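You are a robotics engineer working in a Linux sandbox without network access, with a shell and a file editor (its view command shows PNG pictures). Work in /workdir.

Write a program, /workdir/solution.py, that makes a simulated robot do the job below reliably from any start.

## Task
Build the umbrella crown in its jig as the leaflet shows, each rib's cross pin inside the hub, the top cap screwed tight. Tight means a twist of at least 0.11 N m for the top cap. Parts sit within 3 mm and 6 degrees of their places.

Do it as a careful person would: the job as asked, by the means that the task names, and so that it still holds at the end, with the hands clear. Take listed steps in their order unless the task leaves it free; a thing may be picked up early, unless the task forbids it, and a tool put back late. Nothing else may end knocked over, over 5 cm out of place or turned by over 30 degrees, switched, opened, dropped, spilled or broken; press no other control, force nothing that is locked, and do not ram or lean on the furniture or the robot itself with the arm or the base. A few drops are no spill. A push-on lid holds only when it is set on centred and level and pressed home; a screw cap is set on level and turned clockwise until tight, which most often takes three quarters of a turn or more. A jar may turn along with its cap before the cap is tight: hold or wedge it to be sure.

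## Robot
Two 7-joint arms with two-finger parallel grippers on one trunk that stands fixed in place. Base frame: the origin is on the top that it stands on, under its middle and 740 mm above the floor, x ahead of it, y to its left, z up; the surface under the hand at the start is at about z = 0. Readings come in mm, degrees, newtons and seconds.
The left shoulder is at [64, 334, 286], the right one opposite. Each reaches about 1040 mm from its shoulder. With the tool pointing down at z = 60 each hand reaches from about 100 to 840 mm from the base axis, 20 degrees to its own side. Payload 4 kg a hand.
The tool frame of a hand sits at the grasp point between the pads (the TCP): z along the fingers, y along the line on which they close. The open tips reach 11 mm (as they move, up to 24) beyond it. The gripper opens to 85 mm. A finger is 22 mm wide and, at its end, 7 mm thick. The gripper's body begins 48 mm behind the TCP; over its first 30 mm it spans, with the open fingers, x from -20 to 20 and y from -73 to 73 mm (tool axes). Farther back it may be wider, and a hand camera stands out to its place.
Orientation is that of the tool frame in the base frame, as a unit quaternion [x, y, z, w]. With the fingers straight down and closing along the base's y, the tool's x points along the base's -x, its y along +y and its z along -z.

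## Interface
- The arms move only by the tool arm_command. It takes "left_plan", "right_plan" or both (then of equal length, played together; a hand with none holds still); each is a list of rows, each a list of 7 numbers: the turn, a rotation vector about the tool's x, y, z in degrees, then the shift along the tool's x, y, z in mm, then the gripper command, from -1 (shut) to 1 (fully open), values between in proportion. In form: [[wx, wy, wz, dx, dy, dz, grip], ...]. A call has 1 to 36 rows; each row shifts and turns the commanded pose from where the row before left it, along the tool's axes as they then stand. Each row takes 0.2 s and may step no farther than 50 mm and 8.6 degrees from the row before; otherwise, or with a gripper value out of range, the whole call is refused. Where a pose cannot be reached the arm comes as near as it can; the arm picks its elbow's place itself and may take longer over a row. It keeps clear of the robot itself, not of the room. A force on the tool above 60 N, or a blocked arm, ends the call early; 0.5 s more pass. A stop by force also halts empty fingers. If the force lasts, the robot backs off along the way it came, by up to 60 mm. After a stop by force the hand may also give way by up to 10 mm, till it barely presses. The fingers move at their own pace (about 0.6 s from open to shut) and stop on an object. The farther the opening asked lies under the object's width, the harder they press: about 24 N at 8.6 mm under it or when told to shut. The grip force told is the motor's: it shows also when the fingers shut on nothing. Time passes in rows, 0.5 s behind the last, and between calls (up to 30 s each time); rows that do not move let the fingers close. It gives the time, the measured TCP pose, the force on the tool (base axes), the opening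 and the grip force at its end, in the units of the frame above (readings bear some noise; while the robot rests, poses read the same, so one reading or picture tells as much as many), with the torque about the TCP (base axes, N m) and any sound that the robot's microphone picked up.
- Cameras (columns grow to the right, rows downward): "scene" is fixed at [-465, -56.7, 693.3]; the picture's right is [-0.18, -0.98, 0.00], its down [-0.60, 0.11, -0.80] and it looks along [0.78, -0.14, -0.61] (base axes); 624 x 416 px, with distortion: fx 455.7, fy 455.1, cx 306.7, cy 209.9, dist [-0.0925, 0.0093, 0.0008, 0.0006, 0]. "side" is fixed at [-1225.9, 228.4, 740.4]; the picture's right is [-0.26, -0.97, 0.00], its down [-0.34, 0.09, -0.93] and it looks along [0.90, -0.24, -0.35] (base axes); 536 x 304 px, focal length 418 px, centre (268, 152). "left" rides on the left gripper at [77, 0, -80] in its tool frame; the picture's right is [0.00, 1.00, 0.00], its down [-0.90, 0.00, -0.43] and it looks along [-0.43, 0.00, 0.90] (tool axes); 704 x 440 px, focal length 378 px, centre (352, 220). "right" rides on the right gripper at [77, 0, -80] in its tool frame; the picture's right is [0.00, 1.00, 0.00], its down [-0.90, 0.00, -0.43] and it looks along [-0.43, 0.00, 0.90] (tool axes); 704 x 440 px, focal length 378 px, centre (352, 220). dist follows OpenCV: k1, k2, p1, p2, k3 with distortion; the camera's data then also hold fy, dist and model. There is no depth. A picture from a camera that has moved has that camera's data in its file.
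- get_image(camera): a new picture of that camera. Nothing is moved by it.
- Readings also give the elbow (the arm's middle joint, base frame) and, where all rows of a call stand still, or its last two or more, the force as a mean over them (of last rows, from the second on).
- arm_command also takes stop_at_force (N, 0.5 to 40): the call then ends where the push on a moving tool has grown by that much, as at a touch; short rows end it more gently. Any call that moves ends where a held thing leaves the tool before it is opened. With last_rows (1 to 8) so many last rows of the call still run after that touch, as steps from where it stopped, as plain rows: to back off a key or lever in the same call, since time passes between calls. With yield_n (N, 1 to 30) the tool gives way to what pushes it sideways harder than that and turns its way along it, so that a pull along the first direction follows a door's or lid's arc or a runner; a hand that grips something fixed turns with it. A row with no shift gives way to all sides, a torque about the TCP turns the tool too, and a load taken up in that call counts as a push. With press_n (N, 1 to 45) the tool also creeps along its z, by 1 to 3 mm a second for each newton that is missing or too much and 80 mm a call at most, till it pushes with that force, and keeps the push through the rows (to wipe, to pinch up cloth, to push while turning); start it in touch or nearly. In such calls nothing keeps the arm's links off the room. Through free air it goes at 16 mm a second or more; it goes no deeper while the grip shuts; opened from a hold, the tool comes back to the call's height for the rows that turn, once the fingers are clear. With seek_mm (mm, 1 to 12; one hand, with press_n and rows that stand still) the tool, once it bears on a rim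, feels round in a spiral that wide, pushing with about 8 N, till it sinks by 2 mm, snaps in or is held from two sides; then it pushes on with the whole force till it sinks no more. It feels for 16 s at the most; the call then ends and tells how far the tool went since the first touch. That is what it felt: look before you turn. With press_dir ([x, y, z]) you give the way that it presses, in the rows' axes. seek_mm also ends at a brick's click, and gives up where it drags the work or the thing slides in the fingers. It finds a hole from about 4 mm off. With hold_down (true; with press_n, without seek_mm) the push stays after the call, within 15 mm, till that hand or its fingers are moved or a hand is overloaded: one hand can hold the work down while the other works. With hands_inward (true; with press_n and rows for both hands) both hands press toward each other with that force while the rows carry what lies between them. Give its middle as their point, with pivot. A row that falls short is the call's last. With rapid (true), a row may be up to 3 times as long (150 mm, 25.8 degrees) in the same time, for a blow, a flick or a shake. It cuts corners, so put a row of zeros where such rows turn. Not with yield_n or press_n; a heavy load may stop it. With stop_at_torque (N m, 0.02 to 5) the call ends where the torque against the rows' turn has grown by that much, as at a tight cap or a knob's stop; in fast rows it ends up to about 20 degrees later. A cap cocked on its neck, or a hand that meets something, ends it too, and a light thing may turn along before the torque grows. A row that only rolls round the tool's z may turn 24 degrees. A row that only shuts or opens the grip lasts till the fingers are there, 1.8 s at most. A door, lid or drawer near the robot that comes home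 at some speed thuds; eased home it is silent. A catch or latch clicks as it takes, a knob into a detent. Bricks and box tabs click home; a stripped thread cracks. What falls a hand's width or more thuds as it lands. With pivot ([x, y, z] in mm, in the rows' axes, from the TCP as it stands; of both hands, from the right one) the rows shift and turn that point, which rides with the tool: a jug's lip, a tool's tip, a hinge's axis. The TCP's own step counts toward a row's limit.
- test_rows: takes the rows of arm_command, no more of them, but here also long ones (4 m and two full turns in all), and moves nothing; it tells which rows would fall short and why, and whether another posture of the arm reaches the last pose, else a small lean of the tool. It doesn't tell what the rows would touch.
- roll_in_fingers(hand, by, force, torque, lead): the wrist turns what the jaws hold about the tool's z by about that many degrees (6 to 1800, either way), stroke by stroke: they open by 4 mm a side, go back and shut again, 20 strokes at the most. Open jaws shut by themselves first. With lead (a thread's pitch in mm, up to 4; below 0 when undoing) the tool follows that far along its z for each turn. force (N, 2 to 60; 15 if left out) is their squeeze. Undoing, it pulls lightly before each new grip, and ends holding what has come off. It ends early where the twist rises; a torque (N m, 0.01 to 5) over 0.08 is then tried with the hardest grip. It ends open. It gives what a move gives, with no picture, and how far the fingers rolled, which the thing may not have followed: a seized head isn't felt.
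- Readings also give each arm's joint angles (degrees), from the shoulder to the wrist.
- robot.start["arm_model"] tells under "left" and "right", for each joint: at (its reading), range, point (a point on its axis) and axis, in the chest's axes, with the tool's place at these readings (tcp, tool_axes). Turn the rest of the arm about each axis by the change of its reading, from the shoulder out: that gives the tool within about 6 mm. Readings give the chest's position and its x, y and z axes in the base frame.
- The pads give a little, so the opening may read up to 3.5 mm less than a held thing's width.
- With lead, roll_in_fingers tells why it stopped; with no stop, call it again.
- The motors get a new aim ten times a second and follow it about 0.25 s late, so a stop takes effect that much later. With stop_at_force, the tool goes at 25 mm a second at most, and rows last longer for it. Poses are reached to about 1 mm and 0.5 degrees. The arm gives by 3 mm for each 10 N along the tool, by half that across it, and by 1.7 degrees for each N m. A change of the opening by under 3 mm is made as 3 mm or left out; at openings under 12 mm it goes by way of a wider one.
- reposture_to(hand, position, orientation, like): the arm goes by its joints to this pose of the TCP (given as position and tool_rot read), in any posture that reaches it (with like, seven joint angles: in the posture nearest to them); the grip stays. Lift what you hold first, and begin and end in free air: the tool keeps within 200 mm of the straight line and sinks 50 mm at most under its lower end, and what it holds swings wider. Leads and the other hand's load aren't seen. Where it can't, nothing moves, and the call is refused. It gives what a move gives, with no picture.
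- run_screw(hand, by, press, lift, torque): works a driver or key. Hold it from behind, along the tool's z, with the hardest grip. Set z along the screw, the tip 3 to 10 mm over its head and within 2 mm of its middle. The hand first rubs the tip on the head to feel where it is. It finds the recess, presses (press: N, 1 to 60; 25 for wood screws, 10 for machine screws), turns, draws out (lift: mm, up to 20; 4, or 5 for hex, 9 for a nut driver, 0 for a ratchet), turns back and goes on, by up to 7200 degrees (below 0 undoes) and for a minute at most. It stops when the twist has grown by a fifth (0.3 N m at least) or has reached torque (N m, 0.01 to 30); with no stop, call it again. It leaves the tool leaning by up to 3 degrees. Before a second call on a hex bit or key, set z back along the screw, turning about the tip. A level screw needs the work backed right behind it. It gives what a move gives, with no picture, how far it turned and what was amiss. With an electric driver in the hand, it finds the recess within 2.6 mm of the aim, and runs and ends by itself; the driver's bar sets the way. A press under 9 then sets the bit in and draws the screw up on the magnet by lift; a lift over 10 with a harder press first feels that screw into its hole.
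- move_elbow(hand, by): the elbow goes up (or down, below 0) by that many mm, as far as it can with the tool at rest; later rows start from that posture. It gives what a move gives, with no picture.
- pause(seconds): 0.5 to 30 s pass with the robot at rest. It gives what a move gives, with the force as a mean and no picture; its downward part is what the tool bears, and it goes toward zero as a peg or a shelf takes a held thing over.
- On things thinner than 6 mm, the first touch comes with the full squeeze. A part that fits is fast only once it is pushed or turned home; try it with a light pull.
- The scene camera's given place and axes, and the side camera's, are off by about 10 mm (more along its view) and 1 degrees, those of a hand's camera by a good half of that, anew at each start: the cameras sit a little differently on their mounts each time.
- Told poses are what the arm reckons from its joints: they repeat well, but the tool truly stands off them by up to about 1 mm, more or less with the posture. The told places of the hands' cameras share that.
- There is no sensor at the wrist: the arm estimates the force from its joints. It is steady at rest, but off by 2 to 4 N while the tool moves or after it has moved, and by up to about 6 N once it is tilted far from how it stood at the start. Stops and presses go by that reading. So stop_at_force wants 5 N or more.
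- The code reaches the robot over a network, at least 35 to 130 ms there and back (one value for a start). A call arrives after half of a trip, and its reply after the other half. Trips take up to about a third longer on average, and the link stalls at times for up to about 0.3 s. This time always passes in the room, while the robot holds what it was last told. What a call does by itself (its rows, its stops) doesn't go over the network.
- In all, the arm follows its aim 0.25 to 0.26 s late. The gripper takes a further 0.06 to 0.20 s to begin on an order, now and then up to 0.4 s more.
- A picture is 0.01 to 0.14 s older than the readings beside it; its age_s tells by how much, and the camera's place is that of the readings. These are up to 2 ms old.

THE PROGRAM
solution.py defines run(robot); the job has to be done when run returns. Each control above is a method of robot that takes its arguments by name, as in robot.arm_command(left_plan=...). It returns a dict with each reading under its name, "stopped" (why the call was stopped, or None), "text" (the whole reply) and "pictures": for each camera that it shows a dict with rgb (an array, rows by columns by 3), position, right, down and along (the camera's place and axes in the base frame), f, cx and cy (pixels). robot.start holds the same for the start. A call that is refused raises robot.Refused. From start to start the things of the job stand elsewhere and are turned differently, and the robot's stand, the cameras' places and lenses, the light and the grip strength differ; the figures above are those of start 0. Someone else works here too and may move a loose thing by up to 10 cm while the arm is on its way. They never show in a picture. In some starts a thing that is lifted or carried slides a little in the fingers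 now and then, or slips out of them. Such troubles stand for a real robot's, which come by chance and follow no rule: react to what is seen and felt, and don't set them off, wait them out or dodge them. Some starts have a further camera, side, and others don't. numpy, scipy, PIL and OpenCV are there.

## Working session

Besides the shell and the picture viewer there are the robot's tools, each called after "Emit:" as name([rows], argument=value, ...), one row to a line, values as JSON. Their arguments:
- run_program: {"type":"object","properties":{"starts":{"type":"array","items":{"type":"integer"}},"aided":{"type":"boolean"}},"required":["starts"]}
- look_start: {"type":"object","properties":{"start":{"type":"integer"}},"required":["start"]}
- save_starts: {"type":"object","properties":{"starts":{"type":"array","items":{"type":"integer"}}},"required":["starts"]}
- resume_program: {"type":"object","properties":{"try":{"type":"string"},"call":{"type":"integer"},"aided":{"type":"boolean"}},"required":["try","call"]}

Start 0 reads:
time: 0.0
left_position: [457.2, -50.7, 389.5]
left_tool_rot: [0.0, 1.0, -0.001, 0.0]
left_ft_force: [0.0, 0.0, 0.0]
left_ft_torque: [0.0, 0.0, 0.0]
left_finger_gap: 85.3
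left_finger_force: 0.1
left_joint angles: [44.1, 35.3, 1.2, 41.8, -0.8, 102.9, 136.7]
left_elbow: [239.0, 165.0, 629.1]
right_position: [394.5, -519.0, 330.3]
right_tool_rot: [0.0, 1.0, 0.0, 0.0]
right_ft_force: [0.0, 0.0, 0.0]
right_ft_torque: [0.0, 0.0, 0.0]
right_finger_gap: 85.3
right_finger_force: 0.0
right_joint angles: [-7.7, 10.5, 27.0, 91.3, -4.9, 79.3, -144.8]
right_elbow: [138.1, -346.9, 698.9]
chest position: [-0.2, -0.1, 285.8]
chest axes: [[1.0, 0.0, 0.0], [0.0, 1.0, 0.0], [0.0, 0.0, 1.0]]
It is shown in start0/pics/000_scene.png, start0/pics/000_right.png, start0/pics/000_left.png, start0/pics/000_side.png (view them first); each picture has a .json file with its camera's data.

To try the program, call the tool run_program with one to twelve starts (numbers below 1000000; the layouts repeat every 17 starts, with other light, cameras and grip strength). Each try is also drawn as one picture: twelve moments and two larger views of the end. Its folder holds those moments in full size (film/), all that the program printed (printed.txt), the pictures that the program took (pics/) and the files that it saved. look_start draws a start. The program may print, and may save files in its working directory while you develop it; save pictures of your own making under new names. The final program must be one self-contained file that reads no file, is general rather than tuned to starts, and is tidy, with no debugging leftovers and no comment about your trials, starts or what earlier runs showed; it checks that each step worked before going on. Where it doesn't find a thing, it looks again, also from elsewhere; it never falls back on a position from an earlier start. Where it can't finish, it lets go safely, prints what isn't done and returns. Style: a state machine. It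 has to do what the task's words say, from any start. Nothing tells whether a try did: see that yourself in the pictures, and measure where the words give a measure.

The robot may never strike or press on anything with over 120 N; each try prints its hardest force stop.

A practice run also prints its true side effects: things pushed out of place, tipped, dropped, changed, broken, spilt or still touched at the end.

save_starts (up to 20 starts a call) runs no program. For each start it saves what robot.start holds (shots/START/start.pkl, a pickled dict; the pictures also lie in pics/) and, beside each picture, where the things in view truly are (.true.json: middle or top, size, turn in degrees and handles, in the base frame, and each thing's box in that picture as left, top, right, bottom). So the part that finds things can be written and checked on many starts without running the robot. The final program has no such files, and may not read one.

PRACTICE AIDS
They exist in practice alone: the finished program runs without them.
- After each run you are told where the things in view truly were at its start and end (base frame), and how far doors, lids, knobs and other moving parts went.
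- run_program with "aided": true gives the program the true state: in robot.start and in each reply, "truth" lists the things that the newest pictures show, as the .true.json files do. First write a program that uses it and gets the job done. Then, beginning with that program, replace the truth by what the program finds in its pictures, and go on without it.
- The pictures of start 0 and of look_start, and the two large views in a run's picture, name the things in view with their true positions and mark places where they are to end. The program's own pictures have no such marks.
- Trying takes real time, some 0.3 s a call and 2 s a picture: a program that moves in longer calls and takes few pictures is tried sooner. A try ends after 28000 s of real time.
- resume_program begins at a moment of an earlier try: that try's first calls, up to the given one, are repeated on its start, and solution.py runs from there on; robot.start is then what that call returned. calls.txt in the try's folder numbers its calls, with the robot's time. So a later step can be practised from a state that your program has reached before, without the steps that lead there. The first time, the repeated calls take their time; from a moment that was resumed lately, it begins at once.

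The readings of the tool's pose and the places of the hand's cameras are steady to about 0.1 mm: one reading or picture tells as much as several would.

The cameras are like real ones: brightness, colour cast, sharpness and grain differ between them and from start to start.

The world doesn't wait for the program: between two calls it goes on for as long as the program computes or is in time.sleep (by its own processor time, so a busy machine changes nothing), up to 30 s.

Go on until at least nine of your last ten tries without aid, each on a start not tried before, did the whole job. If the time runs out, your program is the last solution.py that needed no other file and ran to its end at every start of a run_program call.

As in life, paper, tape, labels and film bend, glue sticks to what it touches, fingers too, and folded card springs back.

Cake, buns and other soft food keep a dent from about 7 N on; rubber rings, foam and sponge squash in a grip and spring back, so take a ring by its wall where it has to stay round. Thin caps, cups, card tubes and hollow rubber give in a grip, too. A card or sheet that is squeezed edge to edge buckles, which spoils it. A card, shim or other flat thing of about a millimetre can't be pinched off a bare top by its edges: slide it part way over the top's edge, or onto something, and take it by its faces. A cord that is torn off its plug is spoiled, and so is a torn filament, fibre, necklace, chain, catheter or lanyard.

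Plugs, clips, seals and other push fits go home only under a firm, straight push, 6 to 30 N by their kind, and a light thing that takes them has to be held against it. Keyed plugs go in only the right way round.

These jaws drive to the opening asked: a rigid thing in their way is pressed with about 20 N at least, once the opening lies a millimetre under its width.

```bash
cd /workdir; ls -laR . | head -50; cat start0/pics/*.json; nproc; free -g; python3 -V
```

```text
.:
total 16
drwxr-xr-x  4 agent agent 4096 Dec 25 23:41 .
drwxr-xr-x 22 root  root  4096 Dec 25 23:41 ..
drwxr-xr-x  2 agent agent 4096 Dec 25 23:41 pics
drwxr-xr-x  3 agent agent 4096 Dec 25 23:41 start0

./pics:
total 8
drwxr-xr-x 2 agent agent 4096 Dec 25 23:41 .
drwxr-xr-x 4 agent agent 4096 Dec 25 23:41 ..

./start0:
total 12
drwxr-xr-x 3 agent agent 4096 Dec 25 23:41 .
drwxr-xr-x 4 agent agent 4096 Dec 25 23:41 ..
drwxr-xr-x 2 agent agent 4096 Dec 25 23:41 pics

./start0/pics:
total 1532
drwxr-xr-x 2 agent agent   4096 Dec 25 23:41 .
drwxr-xr-x 3 agent agent   4096 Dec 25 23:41 ..
-rw-r--r-- 1 agent agent    189 Jan  1  1970 000_left.json
-rw-r--r-- 1 agent agent 495904 Jan  1  1970 000_left.png
-rw-r--r-- 1 agent agent    192 Jan  1  1970 000_right.json
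-rw-r--r-- 1 agent agent 506291 Jan  1  1970 000_right.png
-rw-r--r-- 1 agent agent    273 Jan  1  1970 000_scene.json
-rw-r--r-- 1 agent agent 319105 Jan  1  1970 000_scene.png
-rw-r--r-- 1 agent agent    198 Jan  1  1970 000_side.json
-rw-r--r-- 1 agent agent 213995 Jan  1  1970 000_side.png
{"position": [379.4, -50.2, 469.1], "right": [-0.0016, 1.0, -0.0008], "down": [0.903, 0.0018, 0.4299], "along": [0.4299, -0.0, -0.903], "f": 377.5, "cx": 352.0, "cy": 220.0, "age_s": 0.035}{"position": [317.7, -519.4, 409.4], "right": [-0.001, 1.0, 0.0005], "down": [0.9027, 0.0007, 0.4302], "along": [0.4302, 0.0009, -0.9027], "f": 377.5, "cx": 352.0, "cy": 220.0, "age_s": 0.048}{"position": [-465.0, -56.7, 693.3], "right": [-0.1772, -0.9842, 0.0], "down": [-0.5963, 0.1074, -0.7955], "along": [0.783, -0.141, -0.6059], "f": 455.7, "cx": 306.7, "cy": 209.9, "fy": 455.1, "dist": [-0.0925, 0.0093, 0.0008, 0.0006, 0], "model": "radial", "age_s": 0.021}{"position": [-1225.9, 228.4, 740.4], "right": [-0.2609, -0.9654, 0.0], "down": [-0.3425, 0.0926, -0.9349], "along": [0.9026, -0.2439, -0.3548], "f": 417.6, "cx": 268.0, "cy": 152.0, "age_s": 0.014}2
               total        used        free      shared  buff/cache   available
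Mem:               3           0           3           0           0           3
Swap:              0           0           0
Python 3.13.15
```

View /workdir/start0/pics/000_scene.png

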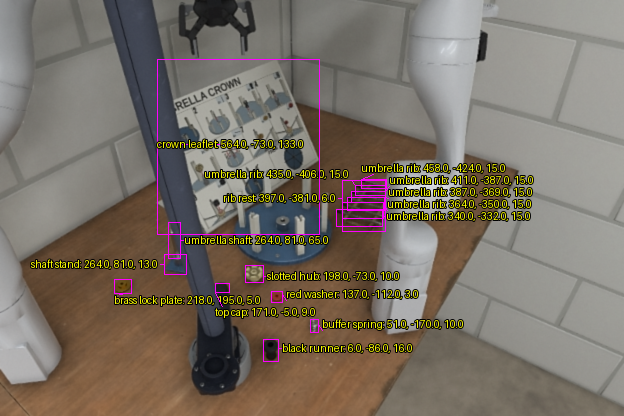

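View /workdir/start0/pics/000_right.png

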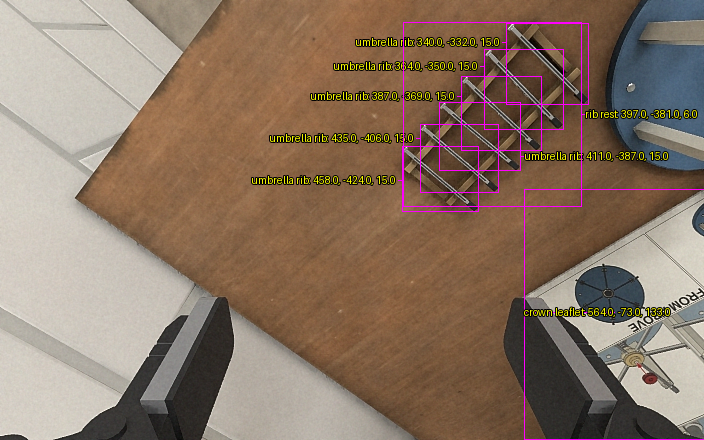

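View /workdir/start0/pics/000_left.png

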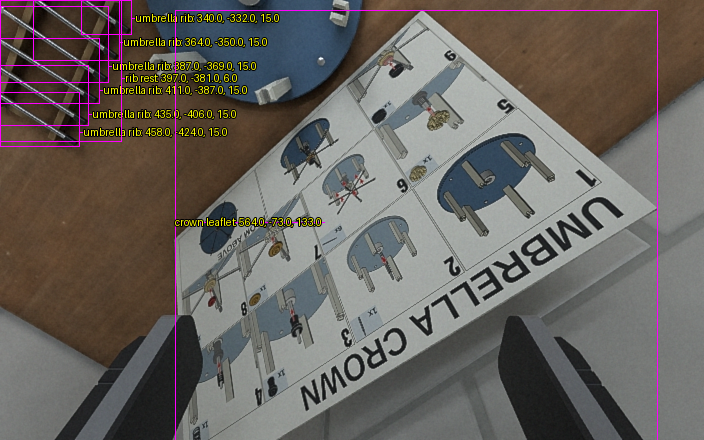

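View /workdir/start0/pics/000_side.png

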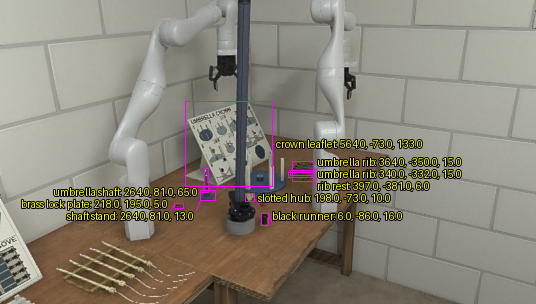

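Emit:
save_starts(starts=[0,1,2,3,4,5,6,7,8,9,10,11,12,13,14,15,16])

```text
shots/0: start.pkl, pics/000_scene.true.json, pics/000_right.true.json, pics/000_left.true.json, pics/000_side.true.json
shots/1: start.pkl, pics/000_scene.true.json, pics/000_right.true.json, pics/000_left.true.json, pics/000_side.true.json
shots/2: start.pkl, pics/000_scene.true.json, pics/000_right.true.json, pics/000_left.true.json, pics/000_side.true.json
shots/3: start.pkl, pics/000_scene.true.json, pics/000_right.true.json, pics/000_left.true.json, pics/000_side.true.json
shots/4: start.pkl, pics/000_scene.true.json, pics/000_right.true.json, pics/000_left.true.json, pics/000_side.true.json
shots/5: start.pkl, pics/000_scene.true.json, pics/000_right.true.json, pics/000_left.true.json, pics/000_side.true.json
shots/6: start.pkl, pics/000_scene.true.json, pics/000_right.true.json, pics/000_left.true.json, pics/000_side.true.json
shots/7: start.pkl, pics/000_scene.true.json, pics/000_right.true.json, pics/000_left.true.json, pics/000_side.true.json
shots/8: start.pkl, pics/000_scene.true.json, pics/000_right.true.json, pics/000_left.true.json, pics/000_side.true.json
shots/9: start.pkl, pics/000_scene.true.json, pics/000_right.true.json, pics/000_left.true.json, pics/000_side.true.json
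shots/10: start.pkl, pics/000_scene.true.json, pics/000_right.true.json, pics/000_left.true.json, pics/000_side.true.json
shots/11: start.pkl, pics/000_scene.true.json, pics/000_right.true.json, pics/000_left.true.json, pics/000_side.true.json
shots/12: start.pkl, pics/000_scene.true.json, pics/000_right.true.json, pics/000_left.true.json, pics/000_side.true.json
shots/13: start.pkl, pics/000_scene.true.json, pics/000_right.true.json, pics/000_left.true.json, pics/000_side.true.json
shots/14: start.pkl, pics/000_scene.true.json, pics/000_right.true.json, pics/000_left.true.json, pics/000_side.true.json
shots/15: start.pkl, pics/000_scene.true.json, pics/000_right.true.json, pics/000_left.true.json, pics/000_side.true.json
shots/16: start.pkl, pics/000_scene.true.json, pics/000_right.true.json, pics/000_left.true.json, pics/000_side.true.json
```

```bash
cd /workdir; ls shots/0 shots/0/pics; cat shots/0/pics/000_scene.true.json; echo; python3 -c "
import pickle
d=pickle.load(open('shots/0/start.pkl','rb'))
for k,v in d.items():
    if k=='pictures':
        for c,p in v.items(): print(c,{a:(b if a!='rgb' else b.shape) for a,b in p.items()})
    else: print(k,repr(v))
"; pip list 2>/dev/null
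```

```text
shots/0:
pics
start.pkl

shots/0/pics:
000_left.json
000_left.png
000_left.true.json
000_right.json
000_right.png
000_right.true.json
000_scene.json
000_scene.png
000_scene.true.json
000_side.json
000_side.png
000_side.true.json
{"time_s": 0.0, "things": [{"name": "umbrella shaft", "centre": [264.0, 81.0, 65.0], "size": [10.0, 9.0, 118.0], "yaw": -23.0, "tilt": 0, "foot_top_z": [6.0, 124.0], "box": [168, 222, 180, 258]}, {"name": "black runner", "centre": [6.0, -86.0, 16.0], "size": [26.0, 26.0, 32.0], "yaw": -57.0, "tilt": 0, "foot_top_z": [0.0, 32.0], "box": [263, 339, 278, 361]}, {"name": "buffer spring", "centre": [51.0, -170.0, 10.0], "size": [15.0, 15.0, 20.0], "yaw": 46.0, "tilt": 0, "foot_top_z": [0.0, 20.0], "box": [310, 319, 318, 332]}, {"name": "slotted hub", "centre": [198.0, -73.0, 10.0], "size": [36.0, 36.0, 21.0], "yaw": -38.0, "tilt": 0, "foot_top_z": [0.0, 21.0], "box": [245, 265, 263, 282]}, {"name": "brass lock plate", "centre": [218.0, 195.0, 5.0], "size": [34.0, 34.0, 9.0], "yaw": 147.0, "tilt": 0, "foot_top_z": [0.0, 9.0], "box": [114, 279, 131, 293]}, {"name": "red washer", "centre": [137.0, -112.0, 3.0], "size": [22.0, 22.0, 6.0], "yaw": -130.0, "tilt": 0, "foot_top_z": [0.0, 6.0], "box": [271, 291, 282, 302]}, {"name": "umbrella rib", "centre": [340.0, -332.0, 15.0], "size": [113.0, 7.0, 6.0], "yaw": 53.0, "tilt": 0, "foot_top_z": [11.0, 18.0], "box": [336, 209, 382, 226]}, {"name": "umbrella rib", "centre": [364.0, -350.0, 15.0], "size": [113.0, 7.0, 6.0], "yaw": 51.0, "tilt": 0, "foot_top_z": [11.0, 18.0], "box": [342, 202, 383, 218]}, {"name": "umbrella rib", "centre": [387.0, -369.0, 15.0], "size": [113.0, 7.0, 6.0], "yaw": 52.0, "tilt": 0, "foot_top_z": [11.0, 18.0], "box": [347, 197, 384, 210]}, {"name": "umbrella rib", "centre":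 [411.0, -387.0, 15.0], "size": [113.0, 7.0, 6.0], "yaw": 54.0, "tilt": 0, "foot_top_z": [11.0, 18.0], "box": [351, 191, 385, 202]}, {"name": "umbrella rib", "centre": [435.0, -406.0, 15.0], "size": [113.0, 7.0, 6.0], "yaw": 52.0, "tilt": 0, "foot_top_z": [11.0, 18.0], "box": [355, 185, 385, 195]}, {"name": "umbrella rib", "centre": [458.0, -424.0, 15.0], "size": [113.0, 7.0, 6.0], "yaw": 51.0, "tilt": 0, "foot_top_z": [11.0, 18.0], "box": [361, 179, 386, 188]}, {"name": "top cap", "centre": [171.0, -5.0, 9.0], "size": [28.0, 28.0, 18.0], "yaw": 116.0, "tilt": 0, "foot_top_z": [0.0, 18.0], "box": [215, 283, 229, 292]}, {"name": "crown leaflet", "centre": [564.0, -73.0, 133.0], "size": [420.0, 193.0, 265.0], "yaw": -49.0, "tilt": 0, "foot_top_z": [0.0, 265.0], "box": [157, 59, 319, 234]}, {"name": "rib rest", "centre": [397.0, -381.0, 6.0], "size": [184.0, 72.0, 12.0], "yaw": -38.0, "tilt": 0, "foot_top_z": [0.0, 12.0], "box": [342, 180, 385, 231]}, {"name": "shaft stand", "centre": [264.0, 81.0, 13.0], "size": [48.0, 48.0, 26.0], "yaw": -23.0, "tilt": 0, "foot_top_z": [0.0, 26.0], "box": [164, 254, 186, 274]}]}
stopped None
text 'time: 0.0\nleft_position: [457.2, -50.7, 389.5]\nleft_tool_rot: [0.0, 1.0, -0.001, 0.0]\nleft_ft_force: [0.0, 0.0, 0.0]\nleft_ft_torque: [0.0, 0.0, 0.0]\nleft_finger_gap: 85.3\nleft_finger_force: 0.1\nleft_joint angles: [44.1, 35.3, 1.2, 41.8, -0.8, 102.9, 136.7]\nleft_elbow: [239.0, 165.0, 629.1]\nright_position: [394.5, -519.0, 330.3]\nright_tool_rot: [0.0, 1.0, 0.0, 0.0]\nright_ft_force: [0.0, 0.0, 0.0]\nright_ft_torque: [0.0, 0.0, 0.0]\nright_finger_gap: 85.3\nright_finger_force: 0.0\nright_joint angles: [-7.7, 10.5, 27.0, 91.3, -4.9, 79.3, -144.8]\nright_elbow: [138.1, -346.9, 698.9]\nchest position: [-0.2, -0.1, 285.8]\nchest axes: [[1.0,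 0.0, 0.0], [0.0, 1.0, 0.0], [0.0, 0.0, 1.0]]'
time 0.0
left_position [457.2, -50.7, 389.5]
left_tool_rot [0.0, 1.0, -0.001, 0.0]
left_ft_force [0.0, 0.0, 0.0]
left_ft_torque [0.0, 0.0, 0.0]
left_finger_gap 85.3
left_finger_force 0.1
left_joint angles [44.1, 35.3, 1.2, 41.8, -0.8, 102.9, 136.7]
left_elbow [239.0, 165.0, 629.1]
right_position [394.5, -519.0, 330.3]
right_tool_rot [0.0, 1.0, 0.0, 0.0]
right_ft_force [0.0, 0.0, 0.0]
right_ft_torque [0.0, 0.0, 0.0]
right_finger_gap 85.3
right_finger_force 0.0
right_joint angles [-7.7, 10.5, 27.0, 91.3, -4.9, 79.3, -144.8]
right_elbow [138.1, -346.9, 698.9]
chest position [-0.2, -0.1, 285.8]
chest axes [[1.0, 0.0, 0.0], [0.0, 1.0, 0.0], [0.0, 0.0, 1.0]]
scene {'position': array([-465. ,  -56.7,  693.3]), 'right': array([-0.1772, -0.9842,  0.    ]), 'down': array([-0.5963,  0.1074, -0.7955]), 'along': array([ 0.783 , -0.141 , -0.6059]), 'f': 455.7, 'cx': 306.7, 'cy': 209.9, 'fy': 455.1, 'dist': array([-0.0925,  0.0093,  0.0008,  0.0006,  0.    ]), 'model': 'radial', 'age_s': 0.021, 'rgb': (416, 624, 3)}
right {'position': array([ 317.7, -519.4,  409.4]), 'right': array([-1.e-03,  1.e+00,  5.e-04]), 'down': array([9.027e-01, 7.000e-04, 4.302e-01]), 'along': array([ 4.302e-01,  9.000e-04, -9.027e-01]), 'f': 377.5, 'cx': 352.0, 'cy': 220.0, 'age_s': 0.048, 'rgb': (440, 704, 3)}
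left {'position': array([379.4, -50.2, 469.1]), 'right': array([-1.6e-03,  1.0e+00, -8.0e-04]), 'down': array([0.903 , 0.0018, 0.4299]), 'along': array([ 0.4299, -0.    , -0.903 ]), 'f': 377.5, 'cx': 352.0, 'cy': 220.0, 'age_s': 0.035, 'rgb': (440, 704, 3)}
side {'position': array([-1225.9,   228.4,   740.4]), 'right': array([-0.2609, -0.9654,  0.    ]), 'down': array([-0.3425,  0.0926, -0.9349]), 'along': array([ 0.9026, -0.2439, -0.3548]), 'f': 417.6, 'cx': 268.0, 'cy': 152.0, 'age_s': 0.014, 'rgb': (304, 536, 3)}
arm_model {'left': {'at': [44.07, 35.33, 1.22, 41.78, -0.8, 102.86, 136.71], 'range': [[-175.0, 175.0], [-126.0, 126.0], [-175.0, 175.0], [2.0, 145.0], [-175.0, 175.0], [-117.0, 117.0], [-175.0, 175.0]], 'point': [[60.0, 330.0, -128.3], [63.7, 333.9, 0.0], [155.6, 253.8, 171.7], [238.6, 164.5, 343.2], [382.3, 20.7, 389.7], [457.4, -50.2, 413.3], [457.2, -50.5, 245.9]], 'axis': [[0.0, 0.0, -1.0], [0.6956, 0.7185, 0.0], [0.4155, -0.4022, 0.8158], [0.683, 0.7304, 0.0123], [0.7101, -0.6678, 0.2232], [0.6853, 0.7283, -0.0014], [-0.0004, -0.0015, -1.0]], 'slides': [False, False, False, False, False, False, False], 'tcp': [457.2, -50.8, 103.8], 'tool_axes': [[-1.0, -0.0006, 0.0004], [-0.0006, 1.0, -0.0015], [-0.0004, -0.0015, -1.0]]}, 'right': {'at': [-7.7, 10.53, 26.95, 91.35, -4.85, 79.27, -144.84], 'range': [[-175.0, 175.0], [-126.0, 126.0], [-175.0, 175.0], [2.0, 145.0], [-175.0, 175.0], [-117.0, 117.0], [-175.0, 175.0]], 'point': [[60.0, -330.0, -128.3], [59.3, -335.3, 0.0], [96.5, -346.8, 206.9], [138.2, -346.7, 413.2], [309.2, -459.4, 373.9], [394.4, -519.2, 354.2], [394.5, -519.0, 186.8]], 'axis': [[0.0, 0.0, 1.0], [0.134, 0.991, 0.0], [-0.1811, 0.0245, -0.9832], [0.561, 0.8237, -0.0828], [-0.8033, 0.5658, 0.1859], [0.5759, 0.8175, 0.0003], [-0.0004, -0.0001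, 1.0]], 'slides': [False, False, False, False, False, False, False], 'tcp': [394.6, -519.0, 44.7], 'tool_axes': [[-1.0, 0.0, -0.0004], [0.0, 1.0, 0.0001], [0.0004, 0.0001, -1.0]]}}
```

```bash
cd /workdir; python3 -c "
import cv2, numpy, scipy, PIL; print(cv2.__version__, numpy.__version__, scipy.__version__, PIL.__version__)
"; python3 -c "import matplotlib; print(matplotlib.__version__)"; cat > mont.py <<'E'
import cv2, numpy as np, sys
def mont(files,out,cols=3,scale=1.0,labels=True):
    ims=[]
    for f in files:
        im=cv2.imread(f) if isinstance(f,str) else f
        im=cv2.resize(im,None,fx=scale,fy=scale,interpolation=cv2.INTER_CUBIC if scale>1 else cv2.INTER_AREA)
        if labels and isinstance(f,str): cv2.putText(im,f[-34:],(3,12),0,0.4,(0,255,255),1)
        ims.append(im)
    h=max(i.shape[0] for i in ims); w=max(i.shape[1] for i in ims)
    rows=(len(ims)+cols-1)//cols
    M=np.zeros((rows*h,cols*w,3),np.uint8)
    for k,i in enumerate(ims):
        M[k//cols*h:k//cols*h+i.shape[0],k%cols*w:k%cols*w+i.shape[1]]=i
    cv2.imwrite(out,M)
if __name__=='__main__':
    mont(sys.argv[4:],sys.argv[1],int(sys.argv[2]),float(sys.argv[3]))
E
mkdir -p v; python3 mont.py v/a.png 3 1 shots/{0,1,2,3,4,5,6,7,8}/pics/000_scene.png;  python3 mont.py v/b.png 3 1 shots/{9,10,11,12,13,14,15,16}/pics/000_scene.png
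```

```text
4.12.0 2.3.5 1.16.1 12.3.0Traceback (most recent call last):
  File "<string>", line 1, in <module>
    import matplotlib; print(matplotlib.__version__)
    ^^^^^^^^^^^^^^^^^
ModuleNotFoundError: No module named 'matplotlib'
```

View /workdir/v/a.png

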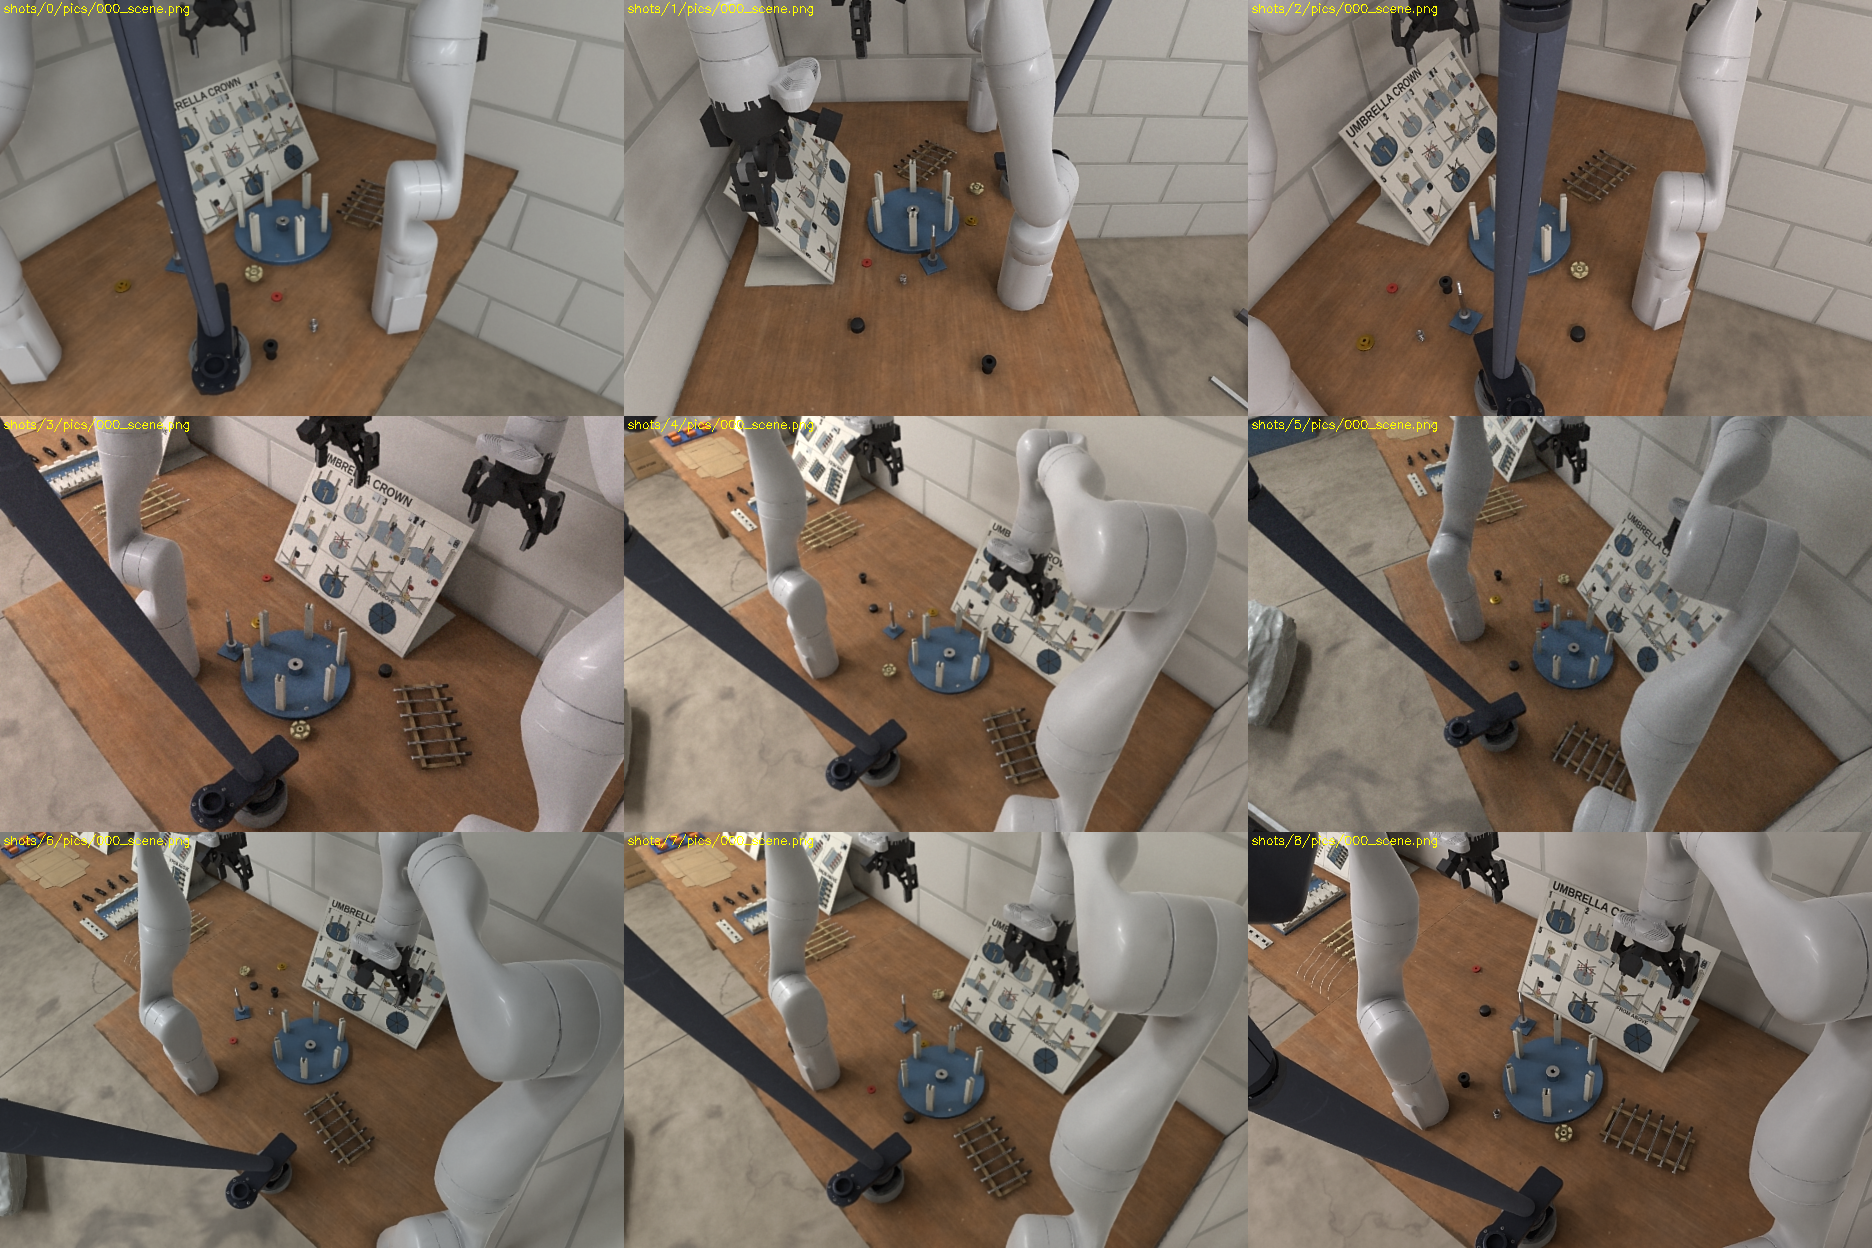

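View /workdir/v/b.png

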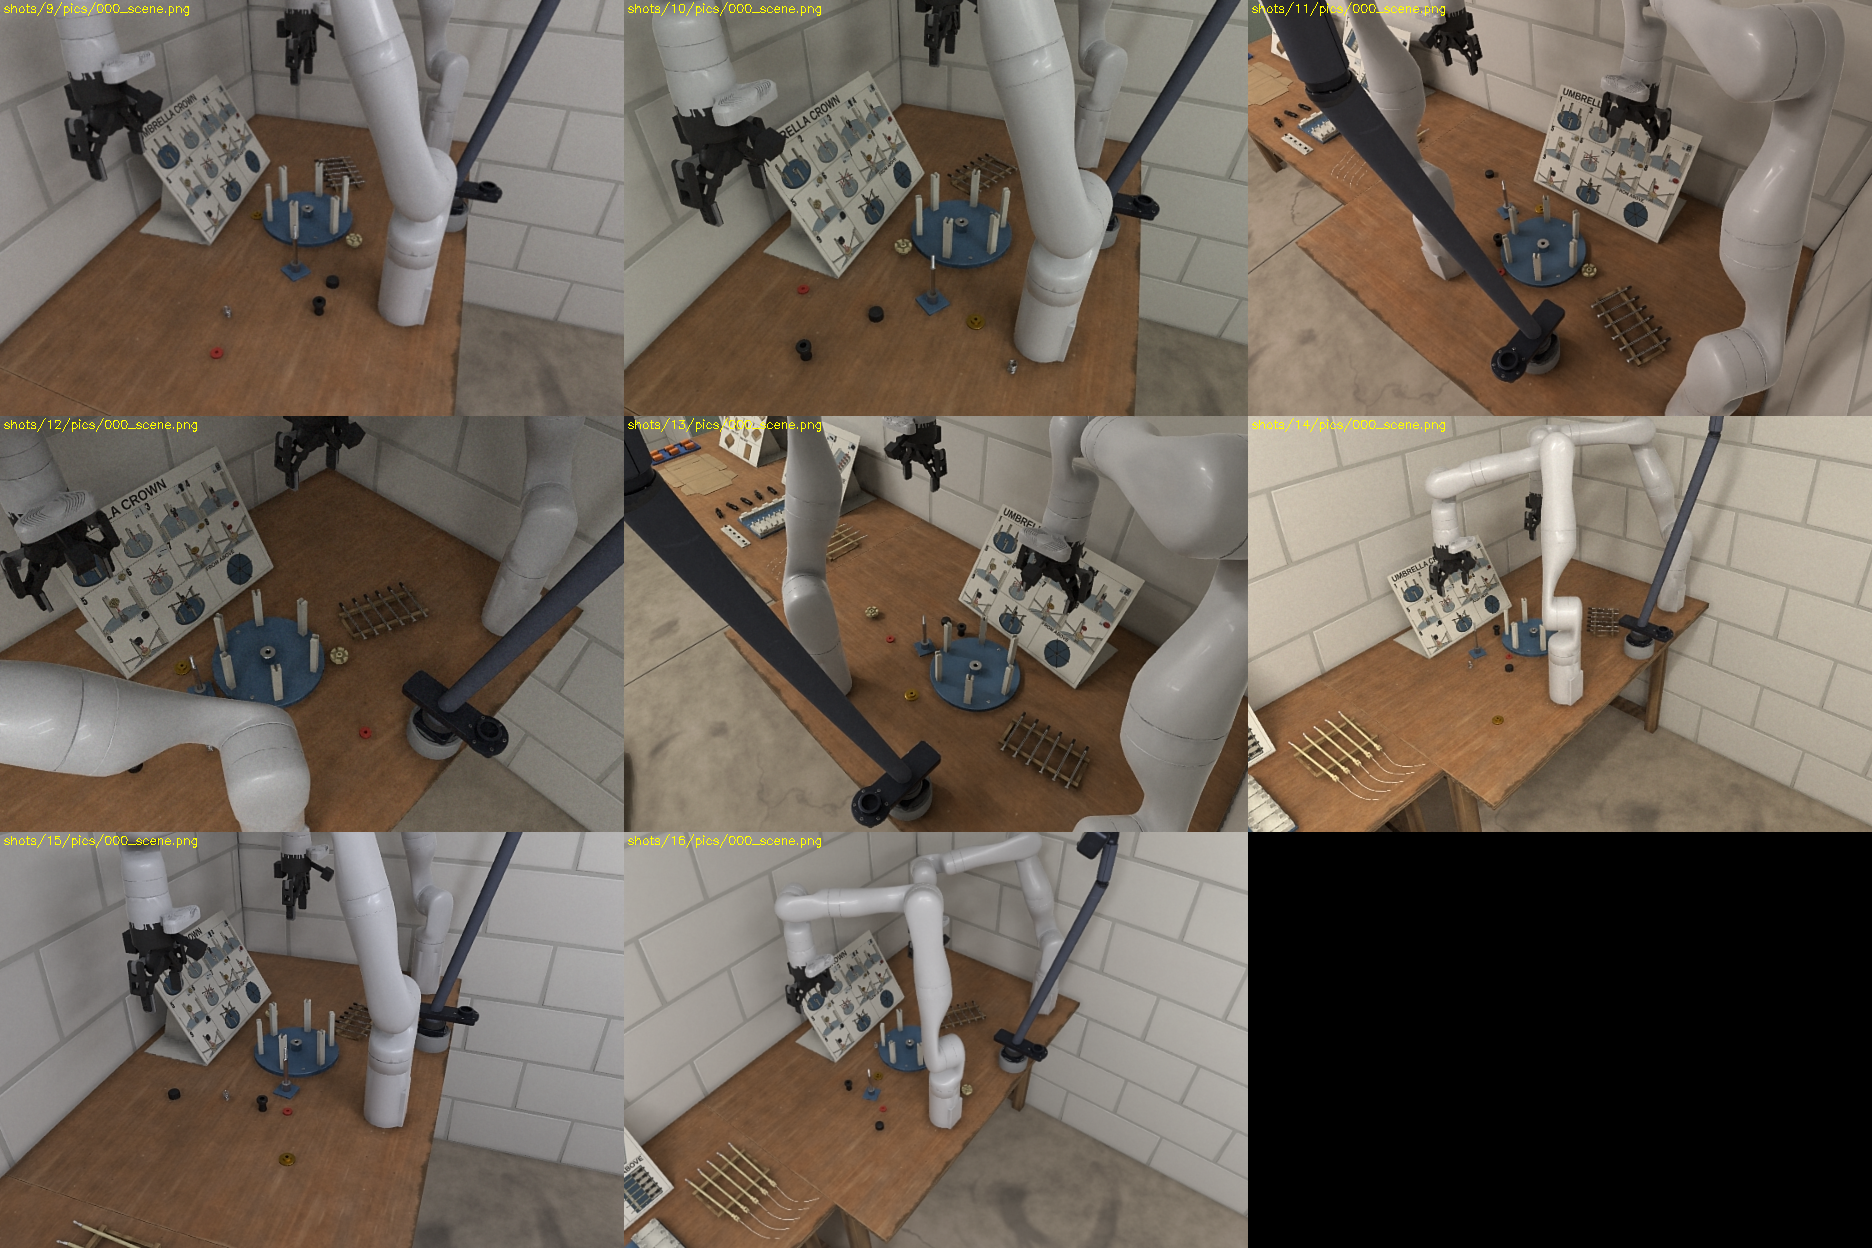

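```bash
cd /workdir; cat > lay.py <<'E'
import json,glob,pickle,sys,numpy as np
def things(s):
    T={}
    for f in glob.glob(f'shots/{s}/pics/*.true.json'):
        for t in json.load(open(f))['things']:
            T[(t['name'],tuple(t['centre']))]=t
    return list(T.values())
if __name__=='__main__':
  for s in range(17):
    d=pickle.load(open(f'shots/{s}/start.pkl','rb'))
    T=things(s)
    print(s,'L',d['left_position'],'R',d['right_position'],list(d['pictures']), 'base',d['arm_model']['left']['point'][0],d['arm_model']['right']['point'][0],d['chest position'])
    print('   ','; '.join(f"{t['name'].split()[-1]} {t['centre'][0]:.0f},{t['centre'][1]:.0f},{t['centre'][2]:.0f}/{t['yaw']:.0f}" for t in sorted(T,key=lambda t:t['name']) if t['name']!='umbrella rib'))
    print('    ribs',[ (t['centre'][0],t['centre'][1],t['yaw']) for t in T if t['name']=='umbrella rib'][:2], {(t['name'].split()[-1],tuple(t['size'])) for t in T if s in(1,2)})
E
python3 lay.py
```

```text
0 L [457.2, -50.7, 389.5] R [394.5, -519.0, 330.3] ['scene', 'right', 'left', 'side'] base [60.0, 330.0, -128.3] [60.0, -330.0, -128.3] [-0.2, -0.1, 285.8]
    runner 6,-86,16/-57; plate 218,195,5/147; spring 51,-170,10/46; leaflet 564,-73,133/-49; washer 137,-112,3/-130; rest 397,-381,6/-38; stand 264,81,13/-23; hub 198,-73,10/-38; cap 171,-5,9/116; shaft 264,81,65/-23
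    ribs [(340.0, -332.0, 53.0), (364.0, -350.0, 51.0)] set()
1 L [449.3, 439.9, 375.6] R [375.7, -15.6, 390.8] ['scene', 'right', 'left', 'side'] base [60.0, 330.0, -128.3] [60.0, -330.0, -128.3] [-0.1, -0.1, 286.0]
    runner 149,498,16/-35; plate 138,114,5/10; spring 302,296,10/147; leaflet 549,91,133/-89; washer 383,244,3/36; rest 240,-123,6/-127; hub 114,7,10/-20; cap 390,404,9/112; shaft 238,249,65/-67
    ribs [(287.0, -65.0, -36.0), (269.0, -89.0, -38.0)] {('rest', (184.0, 72.0, 12.0)), ('runner', (26.0, 26.0, 32.0)), ('washer', (22.0, 22.0, 6.0)), ('shaft', (10.0, 9.0, 118.0)), ('plate', (34.0, 34.0, 9.0)), ('hub', (36.0, 36.0, 21.0)), ('spring', (15.0, 15.0, 20.0)), ('cap', (28.0, 28.0, 18.0)), ('rib', (113.0, 7.0, 6.0)), ('leaflet', (420.0, 193.0, 265.0))}
2 L [456.1, -58.7, 395.5] R [407.4, -632.7, 336.0] ['scene', 'right', 'left', 'side'] base [60.0, 330.0, -128.3] [60.0, -330.0, -128.3] [-0.0, -0.0, 285.9]
    runner 255,33,16/-57; plate 197,206,5/134; spring 167,107,10/-110; leaflet 602,-37,133/-44; washer 301,135,3/75; rest 439,-405,6/-64; hub 190,-227,10/43; cap 61,-163,9/-43; shaft 172,19,65/-48
    ribs [(409.0, -336.0, 27.0), (422.0, -363.0, 25.0)] {('rest', (184.0, 72.0, 12.0)), ('runner', (26.0, 26.0, 32.0)), ('washer', (22.0, 22.0, 6.0)), ('shaft', (10.0, 9.0, 118.0)), ('plate', (34.0, 34.0, 9.0)), ('hub', (36.0, 36.0, 21.0)), ('spring', (15.0, 15.0, 20.0)), ('cap', (28.0, 28.0, 18.0)), ('rib', (113.0, 7.0, 6.0)), ('leaflet', (420.0, 193.0, 265.0))}
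3 L [400.4, 225.9, 368.3] R [455.8, -62.3, 376.3] ['scene', 'right', 'left', 'side'] base [60.0, 330.0, -128.3] [60.0, -330.0, -128.3] [-0.1, 0.0, 285.9]
    runner 177,487,16/-39; plate 266,315,5/125; spring 369,201,10/93; leaflet 522,239,133/-91; washer 374,414,3/37; rest 334,-106,6/-128; stand 173,291,13/-71; hub 140,45,10/180; cap 368,32,9/38; shaft 173,291,65/-71
    ribs [(382.0, -49.0, -37.0), (364.0, -73.0, -39.0)] set()
4 L [418.7, 467.4, 374.0] R [374.9, -29.8, 317.1] ['scene', 'right', 'left', 'side'] base [60.0, 330.0, -128.3] [60.0, -330.0, -128.3] [0.2, 0.0, 285.8]
    runner 339,516,16/-177; plate 415,264,5/-26; spring 357,300,10/93; leaflet 567,28,133/-88; washer 143,504,3/95; rest 271,-180,6/-117; stand 281,287,13/-86; hub 178,180,10/55; cap 289,395,9/-153; shaft 281,287,65/-86
    ribs [(308.0, -115.0, -26.0), (294.0, -142.0, -28.0)] set()
5 L [447.3, 440.0, 335.3] R [459.1, -27.4, 366.3] ['scene', 'right', 'left', 'side'] base [60.0, 330.0, -128.3] [60.0, -330.0, -128.3] [0.0, -0.0, 285.8]
    runner 219,469,16/92; plate 175,392,5/-96; spring 343,228,10/11; leaflet 504,94,133/-92; washer 258,230,3/129; stand 287,300,13/-112; hub 395,354,10/34; cap 118,147,9/56; shaft 287,300,65/-112
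    ribs [(132.0, -104.0, 30.0), (146.0, -131.0, 28.0)] set()
6 L [462.2, 547.6, 327.9] R [376.4, 6.4, 349.5] ['scene', 'right', 'left', 'side'] base [60.0, 330.0, -128.3] [60.0, -330.0, -128.3] [0.0, 0.2, 285.9]
    runner 413,378,16/-159; plate 524,450,5/-114; spring 354,339,10/27; leaflet 612,135,133/-85; washer 203,354,3/-109; rest 194,-51,6/-105; stand 293,408,13/-125; hub 418,524,10/-55; cap 394,457,9/-12; shaft 293,408,65/-125
    ribs [(218.0, 20.0, -14.0), (210.0, -9.0, -16.0)] set()
7 L [445.9, 464.8, 326.0] R [375.6, -26.9, 386.2] ['scene', 'right', 'left', 'side'] base [60.0, 330.0, -128.3] [60.0, -330.0, -128.3] [-0.0, 0.0, 285.9]
    runner 47,454,16/-167; plate 325,226,5/-165; spring 445,203,10/-53; leaflet 576,75,133/-89; washer 128,204,3/48; rest 220,-122,6/-105; stand 336,318,13/-86; hub 487,338,10/-115; cap 145,77,9/-169; shaft 336,318,65/-86
    ribs [(244.0, -51.0, -14.0), (236.0, -80.0, -16.0)] set()
8 L [430.4, 456.6, 287.9] R [375.6, 18.8, 326.0] ['scene', 'right', 'left', 'side'] base [60.0, 330.0, -128.3] [60.0, -330.0, -128.3] [0.0, 0.1, 285.9]
    runner 153,304,16/-23; plate 193,584,5/-13; spring 136,195,10/-27; leaflet 532,175,133/-90; washer 433,526,3/65; rest 279,-88,6/-80; stand 359,304,13/-82; hub 181,53,10/-117; cap 336,407,9/-158; shaft 359,304,65/-82
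    ribs [(270.0, -14.0, 11.0), (275.0, -44.0, 9.0)] set()
9 L [512.1, 478.5, 325.3] R [375.8, 6.2, 332.2] ['scene', 'right', 'left', 'side'] base [60.0, 330.0, -128.3] [60.0, -330.0, -128.3] [-0.1, 0.1, 285.7]Traceback (most recent call last):
  File "/workdir/lay.py", line 13, in <module>
    print('   ','; '.join(f"{t['name'].split()[-1]} {t['centre'][0]:.0f},{t['centre'][1]:.0f},{t['centre'][2]:.0f}/{t['yaw']:.0f}" for t in sorted(T,key=lambda t:t['name']) if t['name']!='umbrella rib'))
                ~~~~~~~~~^^^^^^^^^^^^^^^^^^^^^^^^^^^^^^^^^^^^^^^^^^^^^^^^^^^^^^^^^^^^^^^^^^^^^^^^^^^^^^^^^^^^^^^^^^^^^^^^^^^^^^^^^^^^^^^^^^^^^^^^^^^^^^^^^^^^^^^^^^^^^^^^^^^^^^^^^^^^^^^^^^^^^^^^^^^^^^^^^
  File "/workdir/lay.py", line 13, in <genexpr>
    print('   ','; '.join(f"{t['name'].split()[-1]} {t['centre'][0]:.0f},{t['centre'][1]:.0f},{t['centre'][2]:.0f}/{t['yaw']:.0f}" for t in sorted(T,key=lambda t:t['name']) if t['name']!='umbrella rib'))
                                                                                                                    ~^^^^^^^
KeyError: 'yaw'
```

```bash
cd /workdir; sed -i "s/t\['yaw'\]/t.get('yaw',999)/g; s/for s in range(17)/for s in range(9,17)/; s/,'base',.*/)/" lay.py; python3 lay.py; python3 - <<'E'
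from lay import *
for s in range(17):
    for t in things(s):
        if 'yaw' not in t or t.get('tilt') or set(t)-{'name','centre','size','yaw','tilt','foot_top_z','box'}: print(s,t)
E
```

```text
9 L [512.1, 478.5, 325.3] R [375.8, 6.2, 332.2] ['scene', 'right', 'left', 'side'] base [60.0, 330.0, -128.3] [60.0, -330.0, -128.3] [-0.1, 0.1, 285.7]
    runner 210,391,16/-103; plate 455,133,5/145; spring 373,455,10/134; leaflet 617,74,133/-86; washer 350,543,3/-74; rest 311,-134,6/-60; hub 196,170,10/-29; cap 207,308,9/50; shaft 291,297,65/-124; tip 510,760,15/999
    ribs [(277.0, -67.0, 31.0), (292.0, -93.0, 29.0)] set()
10 L [486.8, 487.2, 299.0] R [375.8, -18.2, 354.3] ['scene', 'right', 'left', 'side'] base [60.0, 330.0, -128.3] [60.0, -330.0, -128.3] [-0.0, 0.1, 285.8]
    runner 421,508,16/-153; plate 177,332,5/137; spring 93,406,10/-75; leaflet 550,117,133/-92; washer 511,382,3/-137; rest 296,-138,6/-114; hub 375,208,10/115; cap 350,386,9/-20; shaft 266,317,65/-124; tip 461,759,15/999
    ribs [(330.0, -71.0, -23.0), (318.0, -98.0, -25.0)] set()
11 L [369.6, 507.3, 366.1] R [375.6, 16.2, 336.3] ['scene', 'right', 'left', 'side'] base [60.0, 330.0, -128.3] [60.0, -330.0, -128.3] [-0.0, 0.1, 285.8]
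    runner 180,267,16/-141; plate 347,251,5/-30; spring 162,462,10/-23; leaflet 520,128,133/-91; washer 112,202,3/-53; rest 170,-131,6/-117; stand 284,324,13/-111; hub 238,18,10/33; cap 370,472,9/161; shaft 284,324,65/-111
    ribs [(207.0, -66.0, -26.0), (193.0, -93.0, -28.0)] set()
12 L [406.5, 361.0, 340.8] R [371.1, -56.9, 343.3] ['scene', 'right', 'left', 'side'] base [60.0, 330.0, -128.3] [60.0, -330.0, -128.3] [0.1, 0.1, 285.7]
    runner 293,235,16/69; plate 438,238,5/-68; spring 260,304,10/-104; leaflet 604,133,133/-85; washer 88,87,3/7; rest 251,-156,6/-110; stand 359,249,13/-111; hub 235,1,10/34; cap 324,423,9/124; shaft 359,249,65/-111
    ribs [(280.0, -87.0, -19.0), (270.0, -115.0, -21.0)] set()
13 L [456.3, 411.8, 363.0] R [376.3, -10.9, 304.3] ['scene', 'right', 'left', 'side'] base [60.0, 330.0, -128.3] [60.0, -330.0, -128.3] [0.0, 0.1, 285.9]
    runner 407,218,16/-124; plate 175,170,5/-82; spring 127,420,10/-116; leaflet 577,96,133/-96; washer 258,342,3/120; rest 269,-142,6/-81; stand 302,253,13/-112; hub 283,448,10/-131; cap 408,276,9/-17; shaft 302,253,65/-112
    ribs [(260.0, -67.0, 10.0), (265.0, -97.0, 8.0)] set()
14 L [391.7, 427.6, 301.7] R [372.7, 44.4, 344.7] ['scene', 'right', 'left', 'side'] base [60.0, 330.0, -128.3] [60.0, -330.0, -128.3] [0.1, 0.0, 285.9]
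    runner 451,215,16/173; plate 141,535,5/-73; spring 384,409,10/21; leaflet 626,255,133/-88; washer 321,293,3/53; rest 191,-74,6/-57; stand 421,341,13/-109; hub 209,141,10/156; cap 276,341,9/-80; shaft 421,341,65/-109
    ribs [(153.0, -9.0, 34.0), (170.0, -34.0, 32.0)] set()
15 L [451.4, 520.3, 332.5] R [376.1, 5.3, 335.2] ['scene', 'right', 'left', 'side'] base [60.0, 330.0, -128.3] [60.0, -330.0, -128.3] [-0.0, 0.1, 285.7]
    runner 325,398,16/63; plate 218,529,5/121; spring 421,390,10/96; leaflet 617,74,133/-91; washer 268,392,3/-58; rest 203,-44,6/-101; stand 297,319,13/-100; hub 459,6,10/-145; cap 542,421,9/119; shaft 297,319,65/-100
    ribs [(222.0, 29.0, -10.0), (216.0, -1.0, -12.0)] set()
16 L [418.2, 467.0, 388.3] R [376.0, 3.4, 291.1] ['scene', 'right', 'left', 'side'] base [60.0, 330.0, -128.3] [60.0, -330.0, -128.3] [-0.1, -0.0, 285.8]
    runner 380,422,16/-151; plate 337,323,5/104; spring 435,219,10/-160; leaflet 605,158,133/-86; washer 233,423,3/51; rest 279,-89,6/-124; stand 303,396,13/-69; hub 55,207,10/-8; cap 197,482,9/-40; shaft 303,396,65/-69
    ribs [(325.0, -29.0, -33.0), (308.0, -53.0, -35.0)] set()
9 {'name': 'white tip', 'centre': [510.0, 760.0, 15.0], 'moves': 'turns', 'axis': [0.0, 0.0, 1.0], 'pivot': [498.0, 761.0, 15.0], 'now': -5.0, 'shut_open': [0.0, 90.0], 'box': [619, 108, 633, 131]}
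10 {'name': 'white tip', 'centre': [461.0, 759.0, 15.0], 'moves': 'turns', 'axis': [0.0, 0.0, 1.0], 'pivot': [448.0, 761.0, 15.0], 'now': -5.0, 'shut_open': [0.0, 90.0], 'box': [645, 74, 662, 102]}
```

Emit:
look_start(start=3)

```text
time: 0.0
left_position: [400.4, 225.9, 368.3]
left_tool_rot: [-0.001, 1.0, -0.001, 0.0]
left_ft_force: [0.0, 0.0, 0.0]
left_ft_torque: [0.0, 0.0, 0.0]
left_finger_gap: 85.1
left_finger_force: 0.0
left_joint angles: [-26.5, 10.6, -52.2, 87.8, 8.3, 85.7, 154.1]
left_elbow: [121.0, 369.0, 700.1]
right_position: [455.8, -62.3, 376.3]
right_tool_rot: [0.0, 1.0, 0.0, 0.001]
right_ft_force: [0.0, 0.0, 0.0]
right_ft_torque: [0.0, 0.0, 0.0]
right_finger_gap: 85.1
right_finger_force: 0.0
right_joint angles: [24.0, 23.9, -17.0, 64.5, 6.9, 92.4, 140.7]
right_elbow: [217.1, -266.2, 670.9]
chest position: [-0.1, 0.0, 285.9]
chest axes: [[1.0, 0.0004, 0.0], [-0.0004, 1.0, 0.0], [0.0, 0.0, 1.0]]
pictures: runs/002_start3/pics/000_scene.png, runs/002_start3/pics/000_right.png, runs/002_start3/pics/000_left.png, runs/002_start3/pics/000_side.png
```

```bash
cd /workdir; python3 mont.py v/a.png 3 0.9 shots/{1,3,4,6,8,12}/pics/000_{left,right}.png
```

```text
(no output)
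```

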